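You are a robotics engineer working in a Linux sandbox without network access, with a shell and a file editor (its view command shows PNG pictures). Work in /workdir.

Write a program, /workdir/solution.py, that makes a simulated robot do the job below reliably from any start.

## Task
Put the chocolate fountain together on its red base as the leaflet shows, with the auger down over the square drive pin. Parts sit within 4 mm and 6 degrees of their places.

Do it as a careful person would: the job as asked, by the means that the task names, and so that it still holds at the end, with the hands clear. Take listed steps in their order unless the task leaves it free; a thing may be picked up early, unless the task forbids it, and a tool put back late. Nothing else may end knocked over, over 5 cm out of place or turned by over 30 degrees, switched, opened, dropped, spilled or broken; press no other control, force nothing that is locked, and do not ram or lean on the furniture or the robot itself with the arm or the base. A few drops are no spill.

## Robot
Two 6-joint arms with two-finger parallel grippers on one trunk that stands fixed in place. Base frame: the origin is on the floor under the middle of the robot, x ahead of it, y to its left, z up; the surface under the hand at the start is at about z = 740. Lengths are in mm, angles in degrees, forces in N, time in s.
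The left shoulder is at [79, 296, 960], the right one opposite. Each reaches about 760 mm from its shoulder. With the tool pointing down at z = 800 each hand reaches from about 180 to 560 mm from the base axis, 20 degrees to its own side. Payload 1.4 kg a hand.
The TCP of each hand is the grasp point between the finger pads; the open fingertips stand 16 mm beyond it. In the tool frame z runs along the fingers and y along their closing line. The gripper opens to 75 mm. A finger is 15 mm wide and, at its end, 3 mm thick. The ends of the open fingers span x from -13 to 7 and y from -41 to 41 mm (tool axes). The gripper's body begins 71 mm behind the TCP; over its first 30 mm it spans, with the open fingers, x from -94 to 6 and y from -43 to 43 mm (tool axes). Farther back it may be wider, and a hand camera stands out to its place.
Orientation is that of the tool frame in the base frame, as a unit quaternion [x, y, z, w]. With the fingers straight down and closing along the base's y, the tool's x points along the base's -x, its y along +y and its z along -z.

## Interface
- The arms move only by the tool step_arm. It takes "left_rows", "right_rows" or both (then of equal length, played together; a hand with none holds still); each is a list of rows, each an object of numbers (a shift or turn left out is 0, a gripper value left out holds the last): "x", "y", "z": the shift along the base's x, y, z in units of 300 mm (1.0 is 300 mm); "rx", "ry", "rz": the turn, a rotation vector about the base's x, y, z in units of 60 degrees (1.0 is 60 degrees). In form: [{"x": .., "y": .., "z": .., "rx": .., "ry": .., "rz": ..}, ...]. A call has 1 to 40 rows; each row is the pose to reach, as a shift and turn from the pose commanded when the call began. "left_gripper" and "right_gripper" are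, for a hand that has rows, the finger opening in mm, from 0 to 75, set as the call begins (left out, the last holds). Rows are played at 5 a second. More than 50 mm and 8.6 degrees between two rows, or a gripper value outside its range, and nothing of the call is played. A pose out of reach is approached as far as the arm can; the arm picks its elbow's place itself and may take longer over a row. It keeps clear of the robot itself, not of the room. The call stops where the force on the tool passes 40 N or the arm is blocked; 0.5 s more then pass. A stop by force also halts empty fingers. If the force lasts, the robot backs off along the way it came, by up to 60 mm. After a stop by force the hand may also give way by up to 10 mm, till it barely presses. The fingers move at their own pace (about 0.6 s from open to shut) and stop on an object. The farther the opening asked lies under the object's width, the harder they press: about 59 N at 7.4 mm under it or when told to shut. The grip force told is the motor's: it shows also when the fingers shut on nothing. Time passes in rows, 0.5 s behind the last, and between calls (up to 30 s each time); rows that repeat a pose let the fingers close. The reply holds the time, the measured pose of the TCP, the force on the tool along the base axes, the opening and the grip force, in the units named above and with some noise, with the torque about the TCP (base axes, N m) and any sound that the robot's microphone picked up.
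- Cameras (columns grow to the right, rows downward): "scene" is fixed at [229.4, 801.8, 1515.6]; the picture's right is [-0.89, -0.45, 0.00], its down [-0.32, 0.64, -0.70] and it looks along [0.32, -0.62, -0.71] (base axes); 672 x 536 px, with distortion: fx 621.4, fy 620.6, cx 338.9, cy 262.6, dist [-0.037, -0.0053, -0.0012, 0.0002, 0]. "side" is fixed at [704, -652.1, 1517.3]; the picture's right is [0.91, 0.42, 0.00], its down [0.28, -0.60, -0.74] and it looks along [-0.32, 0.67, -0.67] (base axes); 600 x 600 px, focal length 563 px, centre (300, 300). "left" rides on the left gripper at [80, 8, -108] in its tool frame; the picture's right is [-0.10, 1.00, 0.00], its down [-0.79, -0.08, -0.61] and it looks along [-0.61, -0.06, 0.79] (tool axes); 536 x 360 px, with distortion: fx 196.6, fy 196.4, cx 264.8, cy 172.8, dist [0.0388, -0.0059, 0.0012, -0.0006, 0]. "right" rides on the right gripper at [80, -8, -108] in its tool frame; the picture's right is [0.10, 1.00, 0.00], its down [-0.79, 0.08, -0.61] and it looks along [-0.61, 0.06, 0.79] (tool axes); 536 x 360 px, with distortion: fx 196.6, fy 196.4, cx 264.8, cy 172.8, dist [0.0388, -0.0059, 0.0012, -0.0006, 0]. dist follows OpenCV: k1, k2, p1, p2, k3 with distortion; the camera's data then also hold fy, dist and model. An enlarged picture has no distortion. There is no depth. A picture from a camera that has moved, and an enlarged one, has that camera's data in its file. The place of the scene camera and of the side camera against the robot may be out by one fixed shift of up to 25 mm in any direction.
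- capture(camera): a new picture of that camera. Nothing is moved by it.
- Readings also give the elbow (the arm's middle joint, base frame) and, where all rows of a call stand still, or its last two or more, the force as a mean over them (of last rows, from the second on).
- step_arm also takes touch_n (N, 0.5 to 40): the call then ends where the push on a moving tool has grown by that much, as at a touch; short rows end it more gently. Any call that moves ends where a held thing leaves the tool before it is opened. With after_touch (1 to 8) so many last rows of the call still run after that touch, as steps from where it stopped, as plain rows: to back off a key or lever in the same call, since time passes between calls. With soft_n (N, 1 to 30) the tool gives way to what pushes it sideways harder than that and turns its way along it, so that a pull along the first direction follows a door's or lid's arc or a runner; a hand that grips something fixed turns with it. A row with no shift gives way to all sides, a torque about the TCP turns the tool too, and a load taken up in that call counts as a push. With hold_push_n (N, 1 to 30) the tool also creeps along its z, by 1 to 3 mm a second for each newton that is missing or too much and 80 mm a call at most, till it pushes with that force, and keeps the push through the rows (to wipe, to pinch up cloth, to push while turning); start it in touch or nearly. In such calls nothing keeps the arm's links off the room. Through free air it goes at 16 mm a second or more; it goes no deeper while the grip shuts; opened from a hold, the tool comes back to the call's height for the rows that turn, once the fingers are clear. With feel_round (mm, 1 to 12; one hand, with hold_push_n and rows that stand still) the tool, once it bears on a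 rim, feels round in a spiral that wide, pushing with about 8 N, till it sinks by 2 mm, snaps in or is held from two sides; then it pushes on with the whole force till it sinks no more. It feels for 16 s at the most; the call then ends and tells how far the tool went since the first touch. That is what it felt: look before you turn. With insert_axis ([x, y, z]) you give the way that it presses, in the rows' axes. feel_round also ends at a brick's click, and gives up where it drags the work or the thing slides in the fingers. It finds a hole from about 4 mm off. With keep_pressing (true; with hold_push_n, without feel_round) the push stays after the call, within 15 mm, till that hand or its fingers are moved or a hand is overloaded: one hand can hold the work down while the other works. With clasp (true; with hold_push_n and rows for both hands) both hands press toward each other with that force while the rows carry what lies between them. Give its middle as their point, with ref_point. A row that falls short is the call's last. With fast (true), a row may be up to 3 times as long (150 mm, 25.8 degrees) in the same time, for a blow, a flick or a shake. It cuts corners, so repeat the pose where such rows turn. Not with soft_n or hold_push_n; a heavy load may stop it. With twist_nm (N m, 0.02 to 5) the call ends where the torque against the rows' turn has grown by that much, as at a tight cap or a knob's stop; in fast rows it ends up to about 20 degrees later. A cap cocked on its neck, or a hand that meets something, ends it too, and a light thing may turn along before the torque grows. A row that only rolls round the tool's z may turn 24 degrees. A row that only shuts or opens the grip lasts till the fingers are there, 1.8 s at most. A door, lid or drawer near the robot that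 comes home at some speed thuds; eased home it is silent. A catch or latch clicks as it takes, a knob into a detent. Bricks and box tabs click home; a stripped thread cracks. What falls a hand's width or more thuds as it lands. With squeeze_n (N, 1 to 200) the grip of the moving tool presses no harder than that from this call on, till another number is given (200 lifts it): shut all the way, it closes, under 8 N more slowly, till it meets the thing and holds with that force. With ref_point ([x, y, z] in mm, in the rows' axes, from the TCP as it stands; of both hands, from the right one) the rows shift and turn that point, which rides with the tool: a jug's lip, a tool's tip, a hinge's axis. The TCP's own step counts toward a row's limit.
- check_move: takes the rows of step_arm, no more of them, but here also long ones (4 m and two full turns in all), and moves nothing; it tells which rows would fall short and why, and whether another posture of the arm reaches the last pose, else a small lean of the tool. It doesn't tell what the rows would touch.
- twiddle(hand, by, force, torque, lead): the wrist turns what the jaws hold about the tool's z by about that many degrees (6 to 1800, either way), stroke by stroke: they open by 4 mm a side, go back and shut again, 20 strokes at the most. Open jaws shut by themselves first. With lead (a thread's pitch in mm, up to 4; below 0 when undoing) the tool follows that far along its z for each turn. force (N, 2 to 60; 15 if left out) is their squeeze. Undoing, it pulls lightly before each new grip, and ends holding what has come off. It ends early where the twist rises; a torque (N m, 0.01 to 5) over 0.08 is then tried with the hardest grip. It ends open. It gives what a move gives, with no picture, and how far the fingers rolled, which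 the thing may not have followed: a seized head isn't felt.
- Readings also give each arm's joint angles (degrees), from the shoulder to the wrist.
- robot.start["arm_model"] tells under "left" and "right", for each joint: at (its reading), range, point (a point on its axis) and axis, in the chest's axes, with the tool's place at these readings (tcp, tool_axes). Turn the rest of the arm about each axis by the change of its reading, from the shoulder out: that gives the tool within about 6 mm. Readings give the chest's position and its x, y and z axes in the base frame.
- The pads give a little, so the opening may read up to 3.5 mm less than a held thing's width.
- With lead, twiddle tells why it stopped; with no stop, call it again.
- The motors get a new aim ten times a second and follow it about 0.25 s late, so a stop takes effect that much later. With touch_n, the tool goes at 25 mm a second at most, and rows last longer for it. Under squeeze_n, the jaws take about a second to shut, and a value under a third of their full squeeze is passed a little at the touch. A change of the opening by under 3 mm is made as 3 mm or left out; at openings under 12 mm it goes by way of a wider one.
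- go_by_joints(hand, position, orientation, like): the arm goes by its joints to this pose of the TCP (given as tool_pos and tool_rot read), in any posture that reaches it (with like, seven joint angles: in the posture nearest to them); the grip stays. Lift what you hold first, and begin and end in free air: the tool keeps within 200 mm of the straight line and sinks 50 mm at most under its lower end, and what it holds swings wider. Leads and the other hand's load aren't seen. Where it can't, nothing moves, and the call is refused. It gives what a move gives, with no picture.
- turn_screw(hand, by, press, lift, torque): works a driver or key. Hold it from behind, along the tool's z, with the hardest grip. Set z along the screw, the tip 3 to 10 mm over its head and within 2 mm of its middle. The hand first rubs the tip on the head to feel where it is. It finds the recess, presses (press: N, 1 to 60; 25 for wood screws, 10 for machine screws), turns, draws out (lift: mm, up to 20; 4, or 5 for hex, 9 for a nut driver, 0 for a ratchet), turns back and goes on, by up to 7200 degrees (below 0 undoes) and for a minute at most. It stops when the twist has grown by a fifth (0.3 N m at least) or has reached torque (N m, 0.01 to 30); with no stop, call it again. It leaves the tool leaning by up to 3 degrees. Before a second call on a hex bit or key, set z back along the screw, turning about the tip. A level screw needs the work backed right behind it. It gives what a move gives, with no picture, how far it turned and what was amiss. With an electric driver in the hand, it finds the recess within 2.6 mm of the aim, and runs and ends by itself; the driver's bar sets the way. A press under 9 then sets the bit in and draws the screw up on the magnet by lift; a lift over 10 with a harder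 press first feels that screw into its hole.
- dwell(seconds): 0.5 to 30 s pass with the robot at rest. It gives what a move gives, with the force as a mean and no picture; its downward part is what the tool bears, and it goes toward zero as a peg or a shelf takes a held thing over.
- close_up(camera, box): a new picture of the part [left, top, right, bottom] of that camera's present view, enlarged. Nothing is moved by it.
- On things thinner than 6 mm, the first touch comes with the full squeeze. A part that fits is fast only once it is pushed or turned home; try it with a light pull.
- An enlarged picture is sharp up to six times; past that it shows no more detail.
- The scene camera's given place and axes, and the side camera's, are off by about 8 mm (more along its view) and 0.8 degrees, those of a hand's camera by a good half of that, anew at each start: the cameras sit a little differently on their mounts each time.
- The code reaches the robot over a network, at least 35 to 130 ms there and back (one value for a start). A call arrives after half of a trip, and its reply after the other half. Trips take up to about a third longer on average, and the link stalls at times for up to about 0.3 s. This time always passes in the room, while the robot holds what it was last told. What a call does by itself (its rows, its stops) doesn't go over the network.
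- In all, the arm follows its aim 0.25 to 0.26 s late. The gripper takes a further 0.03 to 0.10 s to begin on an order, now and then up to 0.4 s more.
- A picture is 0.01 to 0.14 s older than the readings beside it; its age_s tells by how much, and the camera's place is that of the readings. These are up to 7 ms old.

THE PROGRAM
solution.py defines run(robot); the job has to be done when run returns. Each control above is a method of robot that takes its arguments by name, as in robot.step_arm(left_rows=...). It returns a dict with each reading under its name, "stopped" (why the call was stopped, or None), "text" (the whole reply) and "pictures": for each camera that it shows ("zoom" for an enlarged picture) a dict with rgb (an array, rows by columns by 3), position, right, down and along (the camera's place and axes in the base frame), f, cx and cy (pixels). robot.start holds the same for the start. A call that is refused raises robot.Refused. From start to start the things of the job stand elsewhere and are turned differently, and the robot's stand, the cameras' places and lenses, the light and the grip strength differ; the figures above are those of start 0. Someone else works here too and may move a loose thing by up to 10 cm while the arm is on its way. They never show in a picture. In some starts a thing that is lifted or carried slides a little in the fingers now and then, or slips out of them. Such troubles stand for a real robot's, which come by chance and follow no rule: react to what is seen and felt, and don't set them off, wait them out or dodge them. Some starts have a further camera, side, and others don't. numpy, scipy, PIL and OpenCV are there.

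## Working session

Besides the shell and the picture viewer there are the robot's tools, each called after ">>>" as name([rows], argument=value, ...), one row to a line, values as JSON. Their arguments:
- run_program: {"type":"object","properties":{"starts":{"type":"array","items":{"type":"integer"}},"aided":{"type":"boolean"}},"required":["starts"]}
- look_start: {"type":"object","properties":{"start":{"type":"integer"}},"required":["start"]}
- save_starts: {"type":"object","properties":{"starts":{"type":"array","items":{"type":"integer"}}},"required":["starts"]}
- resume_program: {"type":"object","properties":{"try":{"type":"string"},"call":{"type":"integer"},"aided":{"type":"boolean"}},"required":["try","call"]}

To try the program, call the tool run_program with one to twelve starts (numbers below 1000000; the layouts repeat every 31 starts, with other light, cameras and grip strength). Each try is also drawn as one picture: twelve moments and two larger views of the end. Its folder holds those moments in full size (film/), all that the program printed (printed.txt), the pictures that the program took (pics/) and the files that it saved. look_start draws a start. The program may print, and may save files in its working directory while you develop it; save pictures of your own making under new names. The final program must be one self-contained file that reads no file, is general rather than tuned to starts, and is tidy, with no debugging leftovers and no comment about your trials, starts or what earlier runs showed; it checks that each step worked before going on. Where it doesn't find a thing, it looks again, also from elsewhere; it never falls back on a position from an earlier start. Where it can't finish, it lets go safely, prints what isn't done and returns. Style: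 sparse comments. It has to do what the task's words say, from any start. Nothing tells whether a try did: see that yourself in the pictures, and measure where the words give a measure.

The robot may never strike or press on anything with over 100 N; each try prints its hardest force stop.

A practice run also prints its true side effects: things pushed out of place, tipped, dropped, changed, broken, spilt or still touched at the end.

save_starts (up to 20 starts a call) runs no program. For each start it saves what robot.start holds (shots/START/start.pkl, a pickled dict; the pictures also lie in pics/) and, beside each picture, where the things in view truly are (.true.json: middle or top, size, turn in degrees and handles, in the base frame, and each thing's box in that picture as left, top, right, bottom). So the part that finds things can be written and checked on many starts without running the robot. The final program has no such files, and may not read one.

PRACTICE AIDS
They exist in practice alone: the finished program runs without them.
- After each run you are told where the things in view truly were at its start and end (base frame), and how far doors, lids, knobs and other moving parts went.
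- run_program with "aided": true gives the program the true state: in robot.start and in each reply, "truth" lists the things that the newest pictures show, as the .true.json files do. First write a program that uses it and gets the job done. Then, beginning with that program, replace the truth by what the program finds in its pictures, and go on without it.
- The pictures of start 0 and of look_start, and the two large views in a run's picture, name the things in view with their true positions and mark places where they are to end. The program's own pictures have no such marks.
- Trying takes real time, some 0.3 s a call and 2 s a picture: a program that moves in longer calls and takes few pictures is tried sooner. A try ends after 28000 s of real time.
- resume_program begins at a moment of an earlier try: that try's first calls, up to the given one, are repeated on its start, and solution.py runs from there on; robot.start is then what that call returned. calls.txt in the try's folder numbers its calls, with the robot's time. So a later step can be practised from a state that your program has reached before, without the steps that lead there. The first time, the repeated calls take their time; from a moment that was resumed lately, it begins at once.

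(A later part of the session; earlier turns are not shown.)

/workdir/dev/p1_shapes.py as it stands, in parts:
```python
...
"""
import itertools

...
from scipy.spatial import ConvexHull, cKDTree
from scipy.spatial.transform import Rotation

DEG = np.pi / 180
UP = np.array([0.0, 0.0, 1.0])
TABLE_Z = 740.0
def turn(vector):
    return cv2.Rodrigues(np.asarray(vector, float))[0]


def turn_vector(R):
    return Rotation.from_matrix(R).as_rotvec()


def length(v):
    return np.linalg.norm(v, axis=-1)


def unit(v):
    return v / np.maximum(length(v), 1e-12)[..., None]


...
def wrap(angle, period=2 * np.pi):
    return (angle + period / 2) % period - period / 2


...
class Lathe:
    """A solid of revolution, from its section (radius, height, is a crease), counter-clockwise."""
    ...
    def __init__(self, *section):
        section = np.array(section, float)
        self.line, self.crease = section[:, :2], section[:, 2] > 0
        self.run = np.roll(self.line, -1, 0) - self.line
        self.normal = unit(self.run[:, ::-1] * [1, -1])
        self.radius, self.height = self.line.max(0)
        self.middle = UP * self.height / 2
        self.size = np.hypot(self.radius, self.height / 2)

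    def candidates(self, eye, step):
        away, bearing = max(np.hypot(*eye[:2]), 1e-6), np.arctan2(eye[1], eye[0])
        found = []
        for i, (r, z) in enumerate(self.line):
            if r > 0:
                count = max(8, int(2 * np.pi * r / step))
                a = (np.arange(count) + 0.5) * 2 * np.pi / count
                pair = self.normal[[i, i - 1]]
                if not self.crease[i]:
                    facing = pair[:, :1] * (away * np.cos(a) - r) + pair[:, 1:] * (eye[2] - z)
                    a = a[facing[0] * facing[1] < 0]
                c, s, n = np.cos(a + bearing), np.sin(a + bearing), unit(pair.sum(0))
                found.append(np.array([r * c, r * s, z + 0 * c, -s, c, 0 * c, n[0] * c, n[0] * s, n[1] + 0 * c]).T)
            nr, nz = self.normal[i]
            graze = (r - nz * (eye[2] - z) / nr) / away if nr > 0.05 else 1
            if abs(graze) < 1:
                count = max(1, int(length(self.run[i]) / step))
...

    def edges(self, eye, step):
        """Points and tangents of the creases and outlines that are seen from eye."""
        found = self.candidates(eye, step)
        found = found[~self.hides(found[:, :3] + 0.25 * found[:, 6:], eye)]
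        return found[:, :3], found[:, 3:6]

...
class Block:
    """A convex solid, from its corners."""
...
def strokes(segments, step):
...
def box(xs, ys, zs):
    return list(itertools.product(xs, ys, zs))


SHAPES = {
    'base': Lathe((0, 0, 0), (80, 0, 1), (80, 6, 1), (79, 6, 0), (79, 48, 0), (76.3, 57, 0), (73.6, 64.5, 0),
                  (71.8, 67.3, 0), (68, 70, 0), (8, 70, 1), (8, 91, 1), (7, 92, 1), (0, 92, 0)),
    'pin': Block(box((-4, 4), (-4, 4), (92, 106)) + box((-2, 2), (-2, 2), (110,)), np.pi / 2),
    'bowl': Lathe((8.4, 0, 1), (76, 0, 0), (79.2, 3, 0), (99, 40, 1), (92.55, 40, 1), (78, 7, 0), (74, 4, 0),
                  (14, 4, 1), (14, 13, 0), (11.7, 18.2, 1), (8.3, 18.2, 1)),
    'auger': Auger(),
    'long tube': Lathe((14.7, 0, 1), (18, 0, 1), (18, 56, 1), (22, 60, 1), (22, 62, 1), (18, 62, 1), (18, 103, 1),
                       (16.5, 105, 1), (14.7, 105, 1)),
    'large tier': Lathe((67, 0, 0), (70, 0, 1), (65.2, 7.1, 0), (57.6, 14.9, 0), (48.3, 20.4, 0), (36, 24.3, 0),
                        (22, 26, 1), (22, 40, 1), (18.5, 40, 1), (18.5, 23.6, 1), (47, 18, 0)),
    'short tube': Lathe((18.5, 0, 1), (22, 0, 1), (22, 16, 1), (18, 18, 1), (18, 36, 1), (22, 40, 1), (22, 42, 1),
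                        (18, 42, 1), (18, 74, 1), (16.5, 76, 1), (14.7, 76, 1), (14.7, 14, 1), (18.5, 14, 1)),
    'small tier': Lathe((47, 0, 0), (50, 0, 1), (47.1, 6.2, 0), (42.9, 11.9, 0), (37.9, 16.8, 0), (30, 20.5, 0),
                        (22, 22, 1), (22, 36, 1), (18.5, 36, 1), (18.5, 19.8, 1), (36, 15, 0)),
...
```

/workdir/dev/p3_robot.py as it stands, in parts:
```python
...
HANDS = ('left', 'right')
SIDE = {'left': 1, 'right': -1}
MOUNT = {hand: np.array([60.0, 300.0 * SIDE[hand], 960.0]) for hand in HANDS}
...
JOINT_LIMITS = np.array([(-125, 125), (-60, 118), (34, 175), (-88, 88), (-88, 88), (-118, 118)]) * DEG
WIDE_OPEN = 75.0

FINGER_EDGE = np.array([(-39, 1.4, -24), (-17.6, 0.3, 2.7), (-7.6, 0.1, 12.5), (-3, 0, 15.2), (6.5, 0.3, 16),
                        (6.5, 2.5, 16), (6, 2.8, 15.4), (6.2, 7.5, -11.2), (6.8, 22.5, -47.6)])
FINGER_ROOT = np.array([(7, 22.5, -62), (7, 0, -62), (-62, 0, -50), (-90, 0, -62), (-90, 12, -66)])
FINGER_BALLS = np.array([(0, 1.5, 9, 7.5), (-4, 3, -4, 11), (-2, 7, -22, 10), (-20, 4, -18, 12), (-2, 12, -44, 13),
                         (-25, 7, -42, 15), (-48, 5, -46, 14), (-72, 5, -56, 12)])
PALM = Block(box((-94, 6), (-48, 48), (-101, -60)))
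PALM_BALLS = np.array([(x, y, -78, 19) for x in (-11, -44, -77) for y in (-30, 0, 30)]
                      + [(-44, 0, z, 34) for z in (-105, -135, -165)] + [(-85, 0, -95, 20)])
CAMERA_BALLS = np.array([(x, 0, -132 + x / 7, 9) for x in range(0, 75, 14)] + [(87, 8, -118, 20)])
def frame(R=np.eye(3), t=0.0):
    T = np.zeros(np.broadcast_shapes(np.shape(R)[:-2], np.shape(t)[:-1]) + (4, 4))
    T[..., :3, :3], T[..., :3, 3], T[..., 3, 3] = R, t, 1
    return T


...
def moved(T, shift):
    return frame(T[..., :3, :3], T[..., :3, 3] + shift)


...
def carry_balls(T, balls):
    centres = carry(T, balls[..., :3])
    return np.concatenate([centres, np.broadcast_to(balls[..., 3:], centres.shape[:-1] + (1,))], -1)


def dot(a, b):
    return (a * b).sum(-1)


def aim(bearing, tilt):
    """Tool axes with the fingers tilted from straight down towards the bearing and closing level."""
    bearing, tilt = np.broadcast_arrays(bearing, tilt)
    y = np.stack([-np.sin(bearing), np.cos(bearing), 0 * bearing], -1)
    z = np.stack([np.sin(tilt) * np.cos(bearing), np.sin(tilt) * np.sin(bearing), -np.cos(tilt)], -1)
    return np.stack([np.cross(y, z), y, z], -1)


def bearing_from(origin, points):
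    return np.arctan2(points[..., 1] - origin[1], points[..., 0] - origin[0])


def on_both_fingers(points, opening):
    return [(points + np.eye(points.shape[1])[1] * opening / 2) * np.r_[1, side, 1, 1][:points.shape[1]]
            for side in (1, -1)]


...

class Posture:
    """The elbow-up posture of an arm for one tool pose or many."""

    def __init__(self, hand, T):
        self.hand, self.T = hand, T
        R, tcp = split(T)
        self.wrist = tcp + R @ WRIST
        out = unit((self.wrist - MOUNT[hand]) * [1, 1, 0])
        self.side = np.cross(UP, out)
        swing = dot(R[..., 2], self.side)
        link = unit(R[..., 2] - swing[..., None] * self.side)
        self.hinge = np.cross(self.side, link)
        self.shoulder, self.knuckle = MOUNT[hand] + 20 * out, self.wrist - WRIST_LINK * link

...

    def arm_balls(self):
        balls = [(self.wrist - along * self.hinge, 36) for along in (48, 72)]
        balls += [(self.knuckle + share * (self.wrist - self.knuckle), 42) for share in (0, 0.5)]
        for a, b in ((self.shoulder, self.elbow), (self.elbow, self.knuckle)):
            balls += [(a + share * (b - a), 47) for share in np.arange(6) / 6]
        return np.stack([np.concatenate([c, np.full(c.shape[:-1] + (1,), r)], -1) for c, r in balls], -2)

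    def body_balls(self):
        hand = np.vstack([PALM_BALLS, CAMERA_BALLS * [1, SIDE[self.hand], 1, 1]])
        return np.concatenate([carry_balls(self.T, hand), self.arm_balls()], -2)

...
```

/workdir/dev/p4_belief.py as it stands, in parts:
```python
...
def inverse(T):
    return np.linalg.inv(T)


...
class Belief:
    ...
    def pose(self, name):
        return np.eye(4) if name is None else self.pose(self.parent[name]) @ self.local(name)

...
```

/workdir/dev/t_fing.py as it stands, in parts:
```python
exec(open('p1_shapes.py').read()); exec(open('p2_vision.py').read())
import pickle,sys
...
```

View /workdir/v/a.png

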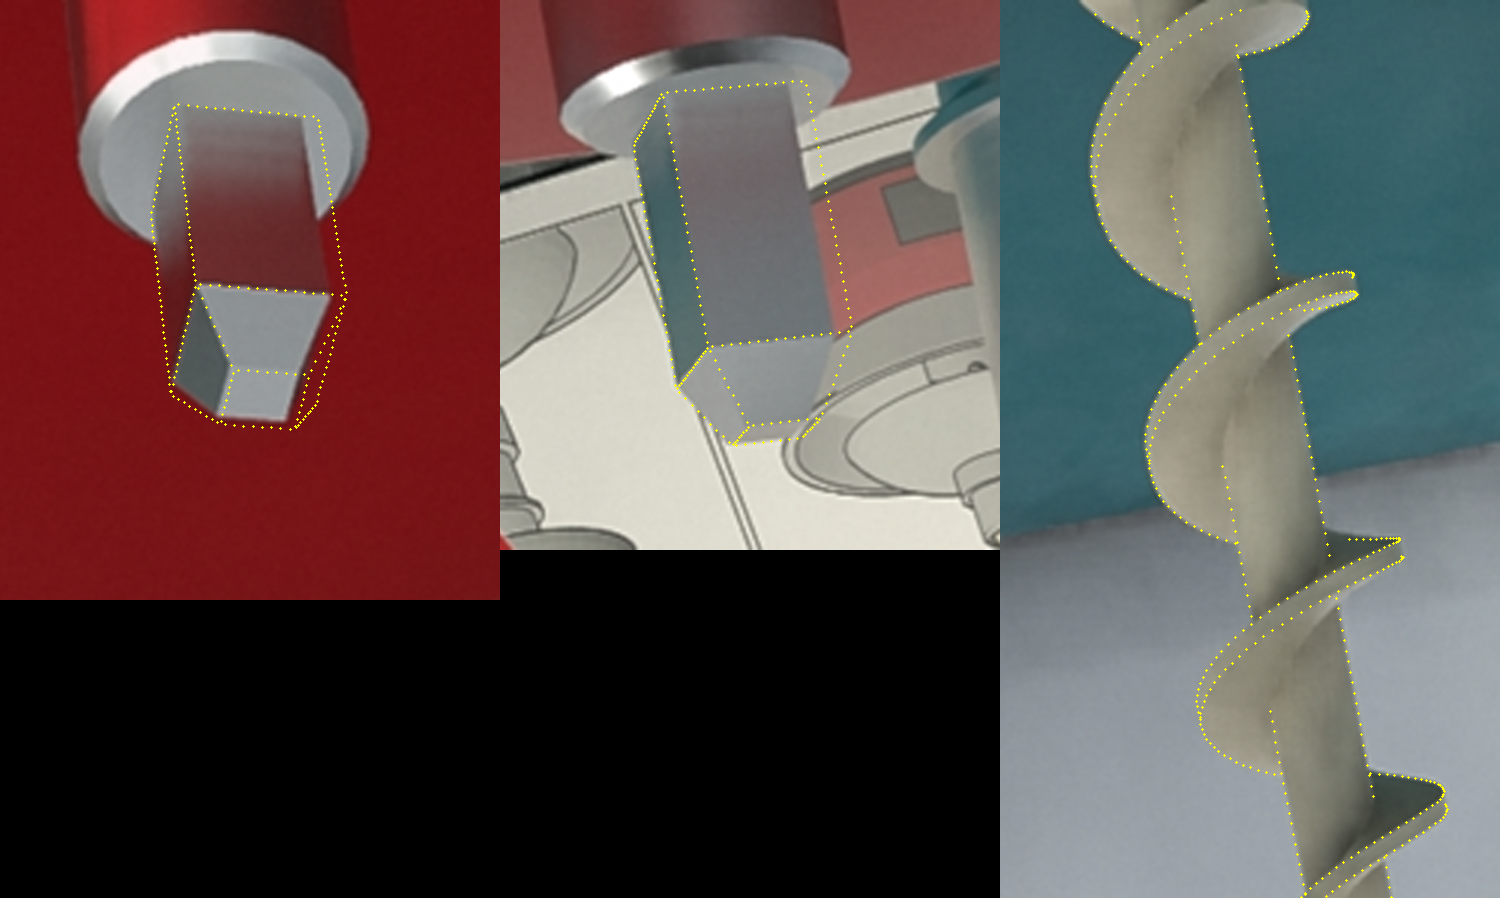

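```bash
cd /workdir/dev; python3 - <<'EOF'
s=open('p1_shapes.py').read()
s=s.replace("""        self.size = np.hypot(self.radius, self.height / 2)

    def candidates""","""        self.size = np.hypot(self.radius, self.height / 2)
        air = cv2.fillPoly(np.ones((300, 180), np.uint8), [np.int32(np.round(self.line + [0, 70]))], 0)
        self.gaps = cv2.distanceTransform(air, cv2.DIST_L2, cv2.DIST_MASK_PRECISE)

    def distance(self, points):
        r, z = np.hypot(points[..., 0], points[..., 1]) + 0.5, points[..., 2] + 70.5
        return self.gaps[np.clip(z, 0, 299).astype(int), np.minimum(r, 179).astype(int)]

    def balls(self):
        \"\"\"Small balls strewn over the surface.\"\"\"
        section = strokes([np.pad(pair, ((0, 0), (0, 1))) for pair in zip(self.line, self.line + self.run)], 20)[0]
        section = np.vstack([section[:, :2], self.line])
        section = section[ConvexHull(section).vertices]
        section = np.vstack([section, (self.radius, self.height / 2)])
        a = np.linspace(0, 2 * np.pi, 8 + int(self.radius / 6), endpoint=False)
        return np.array([(r * np.cos(b), r * np.sin(b), z, 2) for r, z in section for b in a])

    def candidates""",1)
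s=s.replace("""    def edges(self, eye, step):
        facing =""","""    def distance(self, points):
        return (points @ self.planes[:, :3].T + self.planes[:, 3]).max(-1)

    def edges(self, eye, step):
        facing =""",1)
s=s.replace("Block(box((-4, 4), (-4, 4), (92, 106)) + box((-2, 2), (-2, 2), (110,)), np.pi / 2)","Block(box((-3.5, 3.5), (-3.5, 3.5), (92, 106)) + box((-1.8, 1.8), (-1.8, 1.8), (110,)), np.pi / 2)")
s=s.replace("""np.pi / 2),
}
""","""np.pi / 2),
    'leaflet': Block(box((-96, -94), (-210, 210), (8,)) + box((55.5, 57.5), (-210, 210), (263,))),
}
SOLIDS = {
    **SHAPES,
    'base': Lathe((0, 0, 0), (82, 0, 0), (82, 55, 0), (70, 70, 0), (8, 70, 0), (8, 110, 0), (0, 110, 0)),
    'auger': Lathe((0, 0, 0), (13.2, 0, 0), (13.2, 128, 0), (4, 146, 0), (0, 146, 0)),
    'peg block': Block(box((-35, 35), (-35, 35), (0, 12)) + box((-4, 4), (-4, 4), (30,))),
    'leaflet': Block(box((-98, 98), (-210, 210), (0,)) + box((52, 98), (-210, 210), (266,))),
}
""")
s=s.replace('''        section = strokes([np.pad(pair, ((0, 0), (0, 1))) for pair in zip(self.line, self.line + self.run)], 20)[0]
        section = np.vstack([section[:, :2], self.line])
        section = section[ConvexHull(section).vertices]
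        section = np.vstack([section, (self.radius, self.height / 2)])
        a =''','''        heights = np.linspace(0, self.height, 2 + int(self.height / 20))
        section = [(np.flatnonzero(self.gaps[int(z) + 70] == 0).max(), z) for z in heights]
        a =''')
open('p1_shapes.py','w').write(s)
s=open('p3_robot.py').read()
a=s.index('class Posture:')
s=s[:a]+s[a:].replace('''    """The elbow-up posture of an arm for one tool pose or many."""

    def __init__(self, hand, T):
        self.hand, self.T = hand, T
''','''    """The elbow-up posture of an arm for one tool pose or many, as the motors read them."""

    def __init__(self, hand, T):
        self.T = T
''')
a=s.index('    def body_balls')
s=s[:a].rstrip()+'\n'
s=s.replace('''class Posture:''','''def hand_balls(hand):
    return np.vstack([PALM_BALLS, CAMERA_BALLS * [1, SIDE[hand], 1, 1]])


def finger_balls(opening):
    return np.vstack(on_both_fingers(FINGER_BALLS, opening))


class Posture:''').replace('def arm_balls','def balls')
s=s.replace("(-72, 5, -56, 12)])","(-76, 5, -60, 15)])")
s=s.replace("WIDE_OPEN = 75.0\n","WIDE_OPEN = 75.0\nCAMERA_AT = np.array([80.0, 0.0, -108.0])\nSTAND = [Block(box((-110, 172), (-430, 430), (790, 847))), Block(box((-76, -28), (-24, 24), (847, 1700)))]\n")
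open('p3_robot.py','w').write(s)
EOF
cat > p5_plan.py <<'EOF'


# ---------------------------------------------------------------- planning

# tips: height of the fingertips on the part; width: across the grip; tilts: least, best and most tilt of the hand;
# seat: height of its foot on the fountain; mouth: height of its foot where the close fit begins
Part = namedtuple('Part', 'tips width tilts seat mouth')
PARTS = {
    'bowl': Part(5.8, 28, (15, 30, 40), 70, 92),
    'auger': Part(62, 26, (45, 55, 88), 92, 110),
    'long tube': Part(65, 36, (45, 52, 80), 74, 92),
    'large tier': Part(28, 44, (40, 50, 60), 112.4, 155.4),
    'short tube': Part(45, 36, (35, 48, 70), 165, 179),
    'small tier': Part(24, 44, (30, 45, 60), 187.2, 221.2),
    'crown': Part(12, 56, (30, 45, 55), 229, 241),
}
TIP = np.array([6.5, 0, 16])
WAYS_IN = ((60, 50), (25, 70), (80, 20))
Plan = namedtuple('Plan', 'score hand grip standoff')


class Space:
    """What one arm has to keep clear of. Tool poses are true ones; error leads from the read pose to them."""

    def __init__(self, hand, error, things, others=None, floor=TABLE_Z):
        self.hand, self.things, self.others, self.floor = hand, things, others, floor
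        self.undo = inverse(error)

    def without(self, *names):
        other = copy.copy(self)
        other.things = {name: T for name, T in self.things.items() if name not in names}
        return other

    def gap(self, balls, floor=True):
        centres, radii = balls[..., :3], balls[..., 3]
        gaps = centres[..., 2] - (self.floor if floor else 0)
        for solid in STAND:
            gaps = np.minimum(gaps, solid.distance(centres))
        for name, T in self.things.items():
            local = (centres - T[:3, 3]) @ T[:3, :3]
            gaps = np.minimum(gaps, SOLIDS[name].distance(local))
            if name == 'leaflet':
                gaps = np.minimum(gaps, 110 - local[..., 0])
        if self.others is not None:
            apart = cdist(centres.reshape(-1, 3), self.others[:, :3]) - self.others[:, 3]
            gaps = np.minimum(gaps, apart.min(1).reshape(gaps.shape) - 15)
        return (gaps - radii).min(-1)

    def check(self, T, extra=None):
        """The least gap to anything, and the joints' room to their limits in degrees."""
        posture = Posture(self.hand, T @ self.undo)
        balls = hand_balls(self.hand) if extra is None else np.vstack([hand_balls(self.hand), extra])
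        return self.gap(np.concatenate([carry_balls(T, balls), posture.balls()], -2)), posture.slack / DEG


def grips(name, spins, tilts):
    """Tool poses in the part's frame, with the part's axis just behind the fingertips."""
    R = aim(spins, tilts)
    tip, ahead = R @ TIP, np.cross(R[..., 1], UP)
    return frame(R, (PARTS[name].tips - tip[..., 2:]) * UP + (2.5 - dot(tip, ahead))[..., None] * ahead)


def backed_off(T, back, up):
    return moved(T, up * UP - back * unit(T[..., :3, 2] * [1, 1, 0]))


def comfort(gap, slack):
    """Zero for a roomy pose, lower for a tight one, minus infinity for one that can't be had."""
    score = -(np.maximum(28 - gap, 0) / 10) ** 2 - (np.maximum(20 - slack, 0) / 10) ** 2
    return np.where((gap > 6) & (slack > 1), score, -np.inf)


def strain(space, T):
    angles = Posture(space.hand, T @ space.undo).angles
    return (angles[..., 4] / (35 * DEG)) ** 2 + (angles[..., 5] / (90 * DEG)) ** 2


def seat_scores(space, name, foot, rise, T):
    """Rates tool poses T that hold the part at foot, for the way down by rise and the retreat."""
    fingers = finger_balls(WIDE_OPEN)
    poses = np.stack([T, moved(T, UP * rise / 2), moved(T, UP * rise), backed_off(T, *WAYS_IN[1])])
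    gap, slack = space.check(poses)
    under = [other for other, pose in space.things.items() if length(pose[:2, 3] - foot[:2]) < 15]
    gap = np.minimum(gap, space.without(name, *under).gap(carry_balls(poses, fingers), False))
    return comfort(gap.min(0), slack.min(0)) - strain(space, T)


def plan_grip(space, name, pose, later=None, tilts=None):
    """The best grip on the part at pose. later is (space, foot, rise) of the place where it is to go."""
    least, best, most = PARTS[name].tilts
    tilts = np.arange(least, most + 1, 3) * DEG if tilts is None else tilts
    spins = np.arange(0, 360, 7.5) * DEG
    grip = grips(name, spins[:, None], tilts)
    score = -((tilts / DEG - best) / 20) ** 2 + 0 * spins[:, None]
    if later:
        there, foot, rise = later
        fits = seat_scores(there, name, foot, rise, moved(grip, foot))
        if name == 'auger':
            offset = turn_vector(there.things['base'][:3, :3])[2]
            score = score + np.max([seat_scores(there, name, foot, rise, frame(
                turn(UP * (offset + k * np.pi / 2)), foot) @ grip) for k in range(4)], 0)
        else:
            score = score + fits.max(0)
    T = pose @ grip
    keep = np.isfinite(score) & (Posture(space.hand, T @ space.undo).slack > 0)
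    if not keep.any():
        return None
    grip, T, score = grip[keep], T[keep], score[keep] - strain(space, T[keep])
    rest, fingers, plans = space.without(name), finger_balls(WIDE_OPEN), []
    for k, (back, up) in enumerate(WAYS_IN):
        poses = np.stack([T, moved(T, 35 * UP), backed_off(T, back / 2, up / 2), backed_off(T, back, up)])
        gap, slack = space.check(poses)
        gap = np.minimum(gap, rest.gap(carry_balls(poses, fingers), False) + 3)
        gap[-1] = np.minimum(gap[-1], space.gap(carry_balls(poses[-1], fingers)) + 5)
        total = score + comfort(gap.min(0), slack.min(0)) - 0.2 * k
        plans.append(Plan(total.max(), space.hand, grip[total.argmax()], (back, up)))
    plan = max(plans, key=lambda p: p.score)
    return plan if np.isfinite(plan.score) else None


def sweep(hand, stops, pace):
    """Poses from stop to stop, swinging round the arm's first joint."""
    bearings = [bearing_from(MOUNT[hand], T[:3, 3]) for T in stops]
    flat = [frame(turn(-UP * b)) @ moved(T, -MOUNT[hand]) for b, T in zip(bearings, stops)]
    poses = []
    for a, b, A, B in zip(bearings, bearings[1:], flat, flat[1:]):
        shift, twist = B[:3, 3] - A[:3, 3], turn_vector(B[:3, :3] @ A[:3, :3].T)
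        far = np.hypot(length(shift), (b - a) * max(A[0, 3], B[0, 3]))
        count = int(max(far / pace, (abs(b - a) + length(twist)) / (5.5 * DEG))) + 1
        share = np.arange(1, count + 1)[:, None] / count
        swing = frame(Rotation.from_rotvec(UP * (a + share * (b - a))).as_matrix(), MOUNT[hand])
        poses.append(swing @ frame(Rotation.from_rotvec(share * twist).as_matrix() @ A[:3, :3],
                                   A[:3, 3] + share * shift))
    return np.concatenate(poses)


def plan_route(space, start, goal, extra, pace):
    """The roomiest of a family of ways between two tool poses, or None."""
    hand, ends = space.hand, np.array([start, goal])
    bearings, radii = bearing_from(MOUNT[hand], ends[:, :3, 3]), length((ends[:, :3, 3] - MOUNT[hand])[:, :2])
    axes = [turn(-UP * b) @ T[:3, :3] for b, T in zip(bearings, ends)]
    options = [[]]
    for rise, pull, posed in itertools.product((0, 45, 90, 140, 200, 270), (None, 0, 90, 200),
                                               ((0, 1), (1, 1), (0, 0))):
        reach = radii if pull is None else [max(radii.min() - pull, 260)] * 2
        z = ends[:, 2, 3].max() + rise - MOUNT[hand][2]
        options.append([frame(turn(UP * b), MOUNT[hand]) @ frame(axes[k], [r, 0, z])
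                        for b, r, k in zip(bearings, reach, posed)])
    end_gap, end_slack = (values.min() for values in space.check(ends, extra))
    best, least = None, np.inf
    for poses in sorted((sweep(hand, [start, *vias, goal], pace) for vias in options), key=len):
        if len(poses) >= least:
            break
        gap, slack = space.check(poses, extra)
        cost = len(poses) + ((np.maximum(45 - gap, 0) / 10) ** 2 + (np.maximum(10 - slack, 0) / 4) ** 2).sum()
        if gap.min() > min(15, end_gap - 2) and slack.min() > min(2, end_slack - 1) and cost < least:
            best, least = poses, cost
    return best


def lookouts(space, point, distance, elevation, room):
    """Tool poses that have the point in the free half of the hand camera's picture, the best first."""
    ahead = bearing_from(MOUNT[space.hand], point)
    swing, far, pitch = (values.ravel() for values in np.meshgrid(
        np.arange(-75, 76, 15), distance * np.array([0.8, 1, 1.2, 1.45, 1.8]), elevation + np.arange(-10, 31, 10)))
    bearing = ahead + swing * DEG
    R = aim(bearing, np.maximum(70 - pitch, 8) * DEG)
    T = frame(R, point - far[:, None] * aim(bearing, (90 - pitch) * DEG)[..., 2] - R @ CAMERA_AT)
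    gap, slack = space.check(T, finger_balls(WIDE_OPEN))
    cost = (swing / 50) ** 2 + (np.log(far / distance) / 0.3) ** 2 + ((pitch - elevation) / 20) ** 2
    return [T[k] for k in np.argsort(cost) if gap[k] > room and slack[k] > 8]
EOF
sed -i 's/^import itertools/import copy\nimport functools\nimport itertools\nfrom collections import namedtuple/; s/^from scipy.spatial.transform import Rotation/from scipy.spatial.distance import cdist\nfrom scipy.spatial.transform import Rotation/' p1_shapes.py
cat > t_plan.py <<'EOF'
for f in('p1_shapes','p2_vision','p3_robot','p4_belief','p5_plan'): exec(open(f+'.py').read())
import pickle,json,glob,time,os
NAMES={'fountain base':'base','fountain bowl':'bowl','long tower tube':'long tube','short tower tube':'short tube','large fountain tier':'large tier','small fountain tier':'small tier','fountain crown':'crown','fountain auger':'auger'}
def layout(s):
    T={}
    for f in glob.glob(f'../shots/{s}/pics/*.true.json'):
        for t in json.load(open(f))['things']:
            if t['name'] in NAMES: T[NAMES[t['name']]]=frame(turn(UP*t['yaw']*DEG),t['centre'][:2]+[t['foot_top_z'][0]])
    T['peg block']=moved(T['auger'],-12*UP); return T
if __name__=='__main__':
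  for s in range(31):
    T=layout(s); o=[]; t0=time.time(); top=110
    for n,p in PARTS.items():
        foot=T['base'][:3,3]+UP*p.seat; sp=Space('left',np.eye(4),dict(T)); pl=plan_grip(sp,n,T[n],(sp.without(n),foot,top+35-p.seat))
        if pl:
            G=T[n]@pl.grip; d=wrap(np.arctan2(G[1,2],G[0,2])-bearing_from(MOUNT['left'],G[:3,3]))/DEG
            o.append(f'{pl.score:.1f} t{np.arccos(-G[2,2])/DEG:.0f} d{d:.0f}'.ljust(15))
        else:
            a=[plan_grip(Space(h,np.eye(4),dict(T)),n,T[n],tilts=np.arange(10,86,5)*DEG) for h in HANDS]
            o.append(('NO '+' '.join(f'{q.score:.0f}' if q else '-' for q in a)).ljust(15))
        T[n]=frame(t=foot); top=max(top,p.seat+SOLIDS[n].height)
    print(str(s).ljust(2),'|'.join(o),f'{time.time()-t0:.1f}s')
EOF
python3 t_plan.py
```

```text
0  -0.0 t30 d-2   |-1.0 t57 d-21  |-0.5 t63 d-3   |-2.6 t55 d1    |-3.7 t41 d-36  |-1.3 t51 d-3   |NO - -0         1.2s
1  -0.0 t30 d-3   |-0.1 t57 d-4   |-1.7 t66 d-30  |-2.6 t55 d3    |-4.7 t47 d-74  |-0.2 t51 d2    |NO - -0         1.0s
2  -0.0 t30 d3    |-3.2 t54 d-55  |-2.9 t60 d-41  |-2.8 t52 d-3   |-0.8 t41 d-27  |-0.0 t45 d3    |-0.0 t45 d-3    1.2s
3  -0.0 t30 d-0   |-1.2 t66 d-11  |-2.4 t63 d-40  |-2.8 t55 d2    |-0.2 t56 d-1   |NO - -0        |-0.4 t42 d27    1.0s
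4  -0.2 t27 d23   |-3.3 t45 d14   |-2.4 t60 d1    |-3.0 t52 d-11  |-0.0 t47 d-5   |-0.4 t36 d4    |-0.7 t39 d34    1.1s
5  -0.0 t30 d-0   |-0.2 t57 d-12  |-1.8 t63 d37   |-2.6 t55 d-3   |-0.1 t47 d9    |NO - -0        |NO - -0         1.2s
6  -0.0 t30 d1    |-0.3 t57 d-13  |-0.5 t63 d-0   |-2.6 t55 d-4   |-0.0 t47 d2    |NO - -0        |-0.0 t45 d3     1.0s
7  -0.0 t30 d5    |-0.5 t57 d-21  |-2.6 t60 d-36  |-5.9 t55 d-50  |-0.0 t47 d1    |-0.1 t45 d-9   |-0.2 t45 d0     1.2s
8  -0.1 t30 d18   |-0.2 t57 d-8   |-1.2 t60 d2    |-4.3 t52 d-25  |-1.5 t35 d-28  |-0.0 t45 d0    |-1.9 t39 d61    1.1s
9  -0.3 t27 d14   |-0.8 t57 d-12  |-2.2 t60 d-1   |-12.1 t46 d-91 |-0.0 t47 d-2   |-0.0 t45 d-2   |-0.4 t42 d26    1.1s
10 -0.2 t27 d25   |-1.0 t57 d15   |NO -3 -3       |-3.4 t55 d-28  |-1.1 t41 d31   |-0.0 t48 d1    |-0.1 t42 d13    1.3s
11 -0.0 t30 d2    |-0.5 t57 d10   |-1.0 t63 d-17  |-2.8 t55 d-2   |-0.7 t38 d-19  |-0.0 t45 d-0   |-0.1 t45 d9     1.1s
12 -0.0 t30 d2    |-0.6 t57 d-16  |-0.5 t63 d2    |-2.9 t55 d19   |NO -9 -        |-0.1 t51 d-0   |-0.1 t45 d13    1.1s
13 -0.0 t30 d1    |-0.1 t57 d-2   |-0.8 t63 d-1   |-3.1 t55 d15   |-0.0 t47 d7    |-0.0 t45 d-2   |-2.4 t36 d68    1.2s
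14 -0.1 t27 d18   |-0.2 t57 d-5   |-0.5 t63 d4    |-2.6 t55 d0    |-0.7 t41 d-22  |-1.8 t54 d-0   |-0.0 t45 d2     1.0s
15 -0.0 t30 d-2   |-0.2 t57 d-11  |-0.5 t63 d-1   |-2.7 t55 d9    |-0.1 t50 d12   |-0.1 t51 d1    |NO - -          1.1s
16 -0.0 t30 d0    |-0.7 t57 d-16  |-1.6 t66 d-25  |-2.6 t55 d-3   |-0.2 t56 d-2   |-6.0 t57 d1    |-2.6 t51 d7     1.0s
17 -0.0 t30 d-4   |-1.1 t57 d-35  |-3.2 t63 d51   |-2.6 t55 d-3   |-0.0 t47 d3    |-0.0 t45 d3    |NO - -0         1.3s
18 -0.0 t30 d4    |-0.7 t57 d-21  |-1.1 t63 d-20  |-2.8 t55 d1    |-2.3 t41 d44   |-0.0 t45 d0    |NO - -0         1.2s
19 -0.0 t30 d2    |-1.9 t51 d-20  |-0.5 t63 d2    |-2.7 t55 d9    |-3.4 t59 d39   |-0.0 t45 d1    |-0.0 t45 d3     1.1s
20 -0.1 t24 d12   |-1.5 t57 d-33  |-1.0 t63 d2    |-2.8 t55 d1    |-0.1 t47 d-12  |-0.0 t45 d-4   |-0.2 t45 d1     1.1s
21 -0.0 t30 d2    |-0.2 t60 d-9   |NO -5 -        |-3.5 t55 d31   |-0.4 t59 d3    |-0.0 t45 d-4   |-0.0 t45 d2     1.1s
22 -0.1 t36 d0    |-0.8 t57 d-24  |-2.6 t63 d-39  |-2.6 t55 d3    |-1.0 t44 d41   |-0.0 t45 d-1   |-0.1 t45 d-11   1.1s
23 -0.0 t30 d-1   |-0.3 t57 d-17  |-1.0 t63 d1    |-2.6 t55 d-2   |-10.7 t62 d79  |-0.0 t45 d-0   |-0.1 t45 d-12   1.3s
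24 -0.0 t30 d-2   |-0.6 t57 d-17  |-5.7 t60 d-70  |-2.6 t55 d5    |-0.7 t41 d-26  |-5.0 t57 d0    |-0.3 t45 d-5    1.1s
25 -0.0 t30 d-2   |-0.1 t57 d-2   |-6.7 t63 d-63  |-2.6 t55 d6    |-0.9 t41 d-28  |-0.0 t48 d-2   |-3.0 t51 d12    1.0s
26 -0.2 t39 d4    |-1.6 t66 d-18  |-0.9 t63 d-12  |-2.6 t55 d-2   |-0.3 t44 d-7   |-0.0 t45 d0    |-0.0 t45 d2     1.0s
27 -0.0 t30 d9    |-1.1 t57 d-29  |-0.6 t63 d-2   |-2.8 t55 d-1   |-0.1 t47 d12   |-0.0 t45 d-1   |-0.0 t45 d1     1.2s
28 -0.0 t30 d-1   |-3.6 t72 d-8   |-3.2 t63 d45   |-3.1 t55 d23   |-1.1 t38 d-27  |-0.0 t45 d3    |-0.5 t45 d22    1.0s
29 -0.0 t30 d-2   |-0.7 t57 d-1   |-1.0 t66 d-19  |-2.6 t55 d-4   |-0.4 t59 d-0   |-0.0 t45 d3    |-0.4 t48 d-2    1.0s
30 -0.0 t30 d10   |-0.1 t57 d1    |-0.5 t63 d-0   |-2.6 t55 d1    |-10.4 t47 d64  |-0.0 t45 d-3   |NO - -0         1.2s
```

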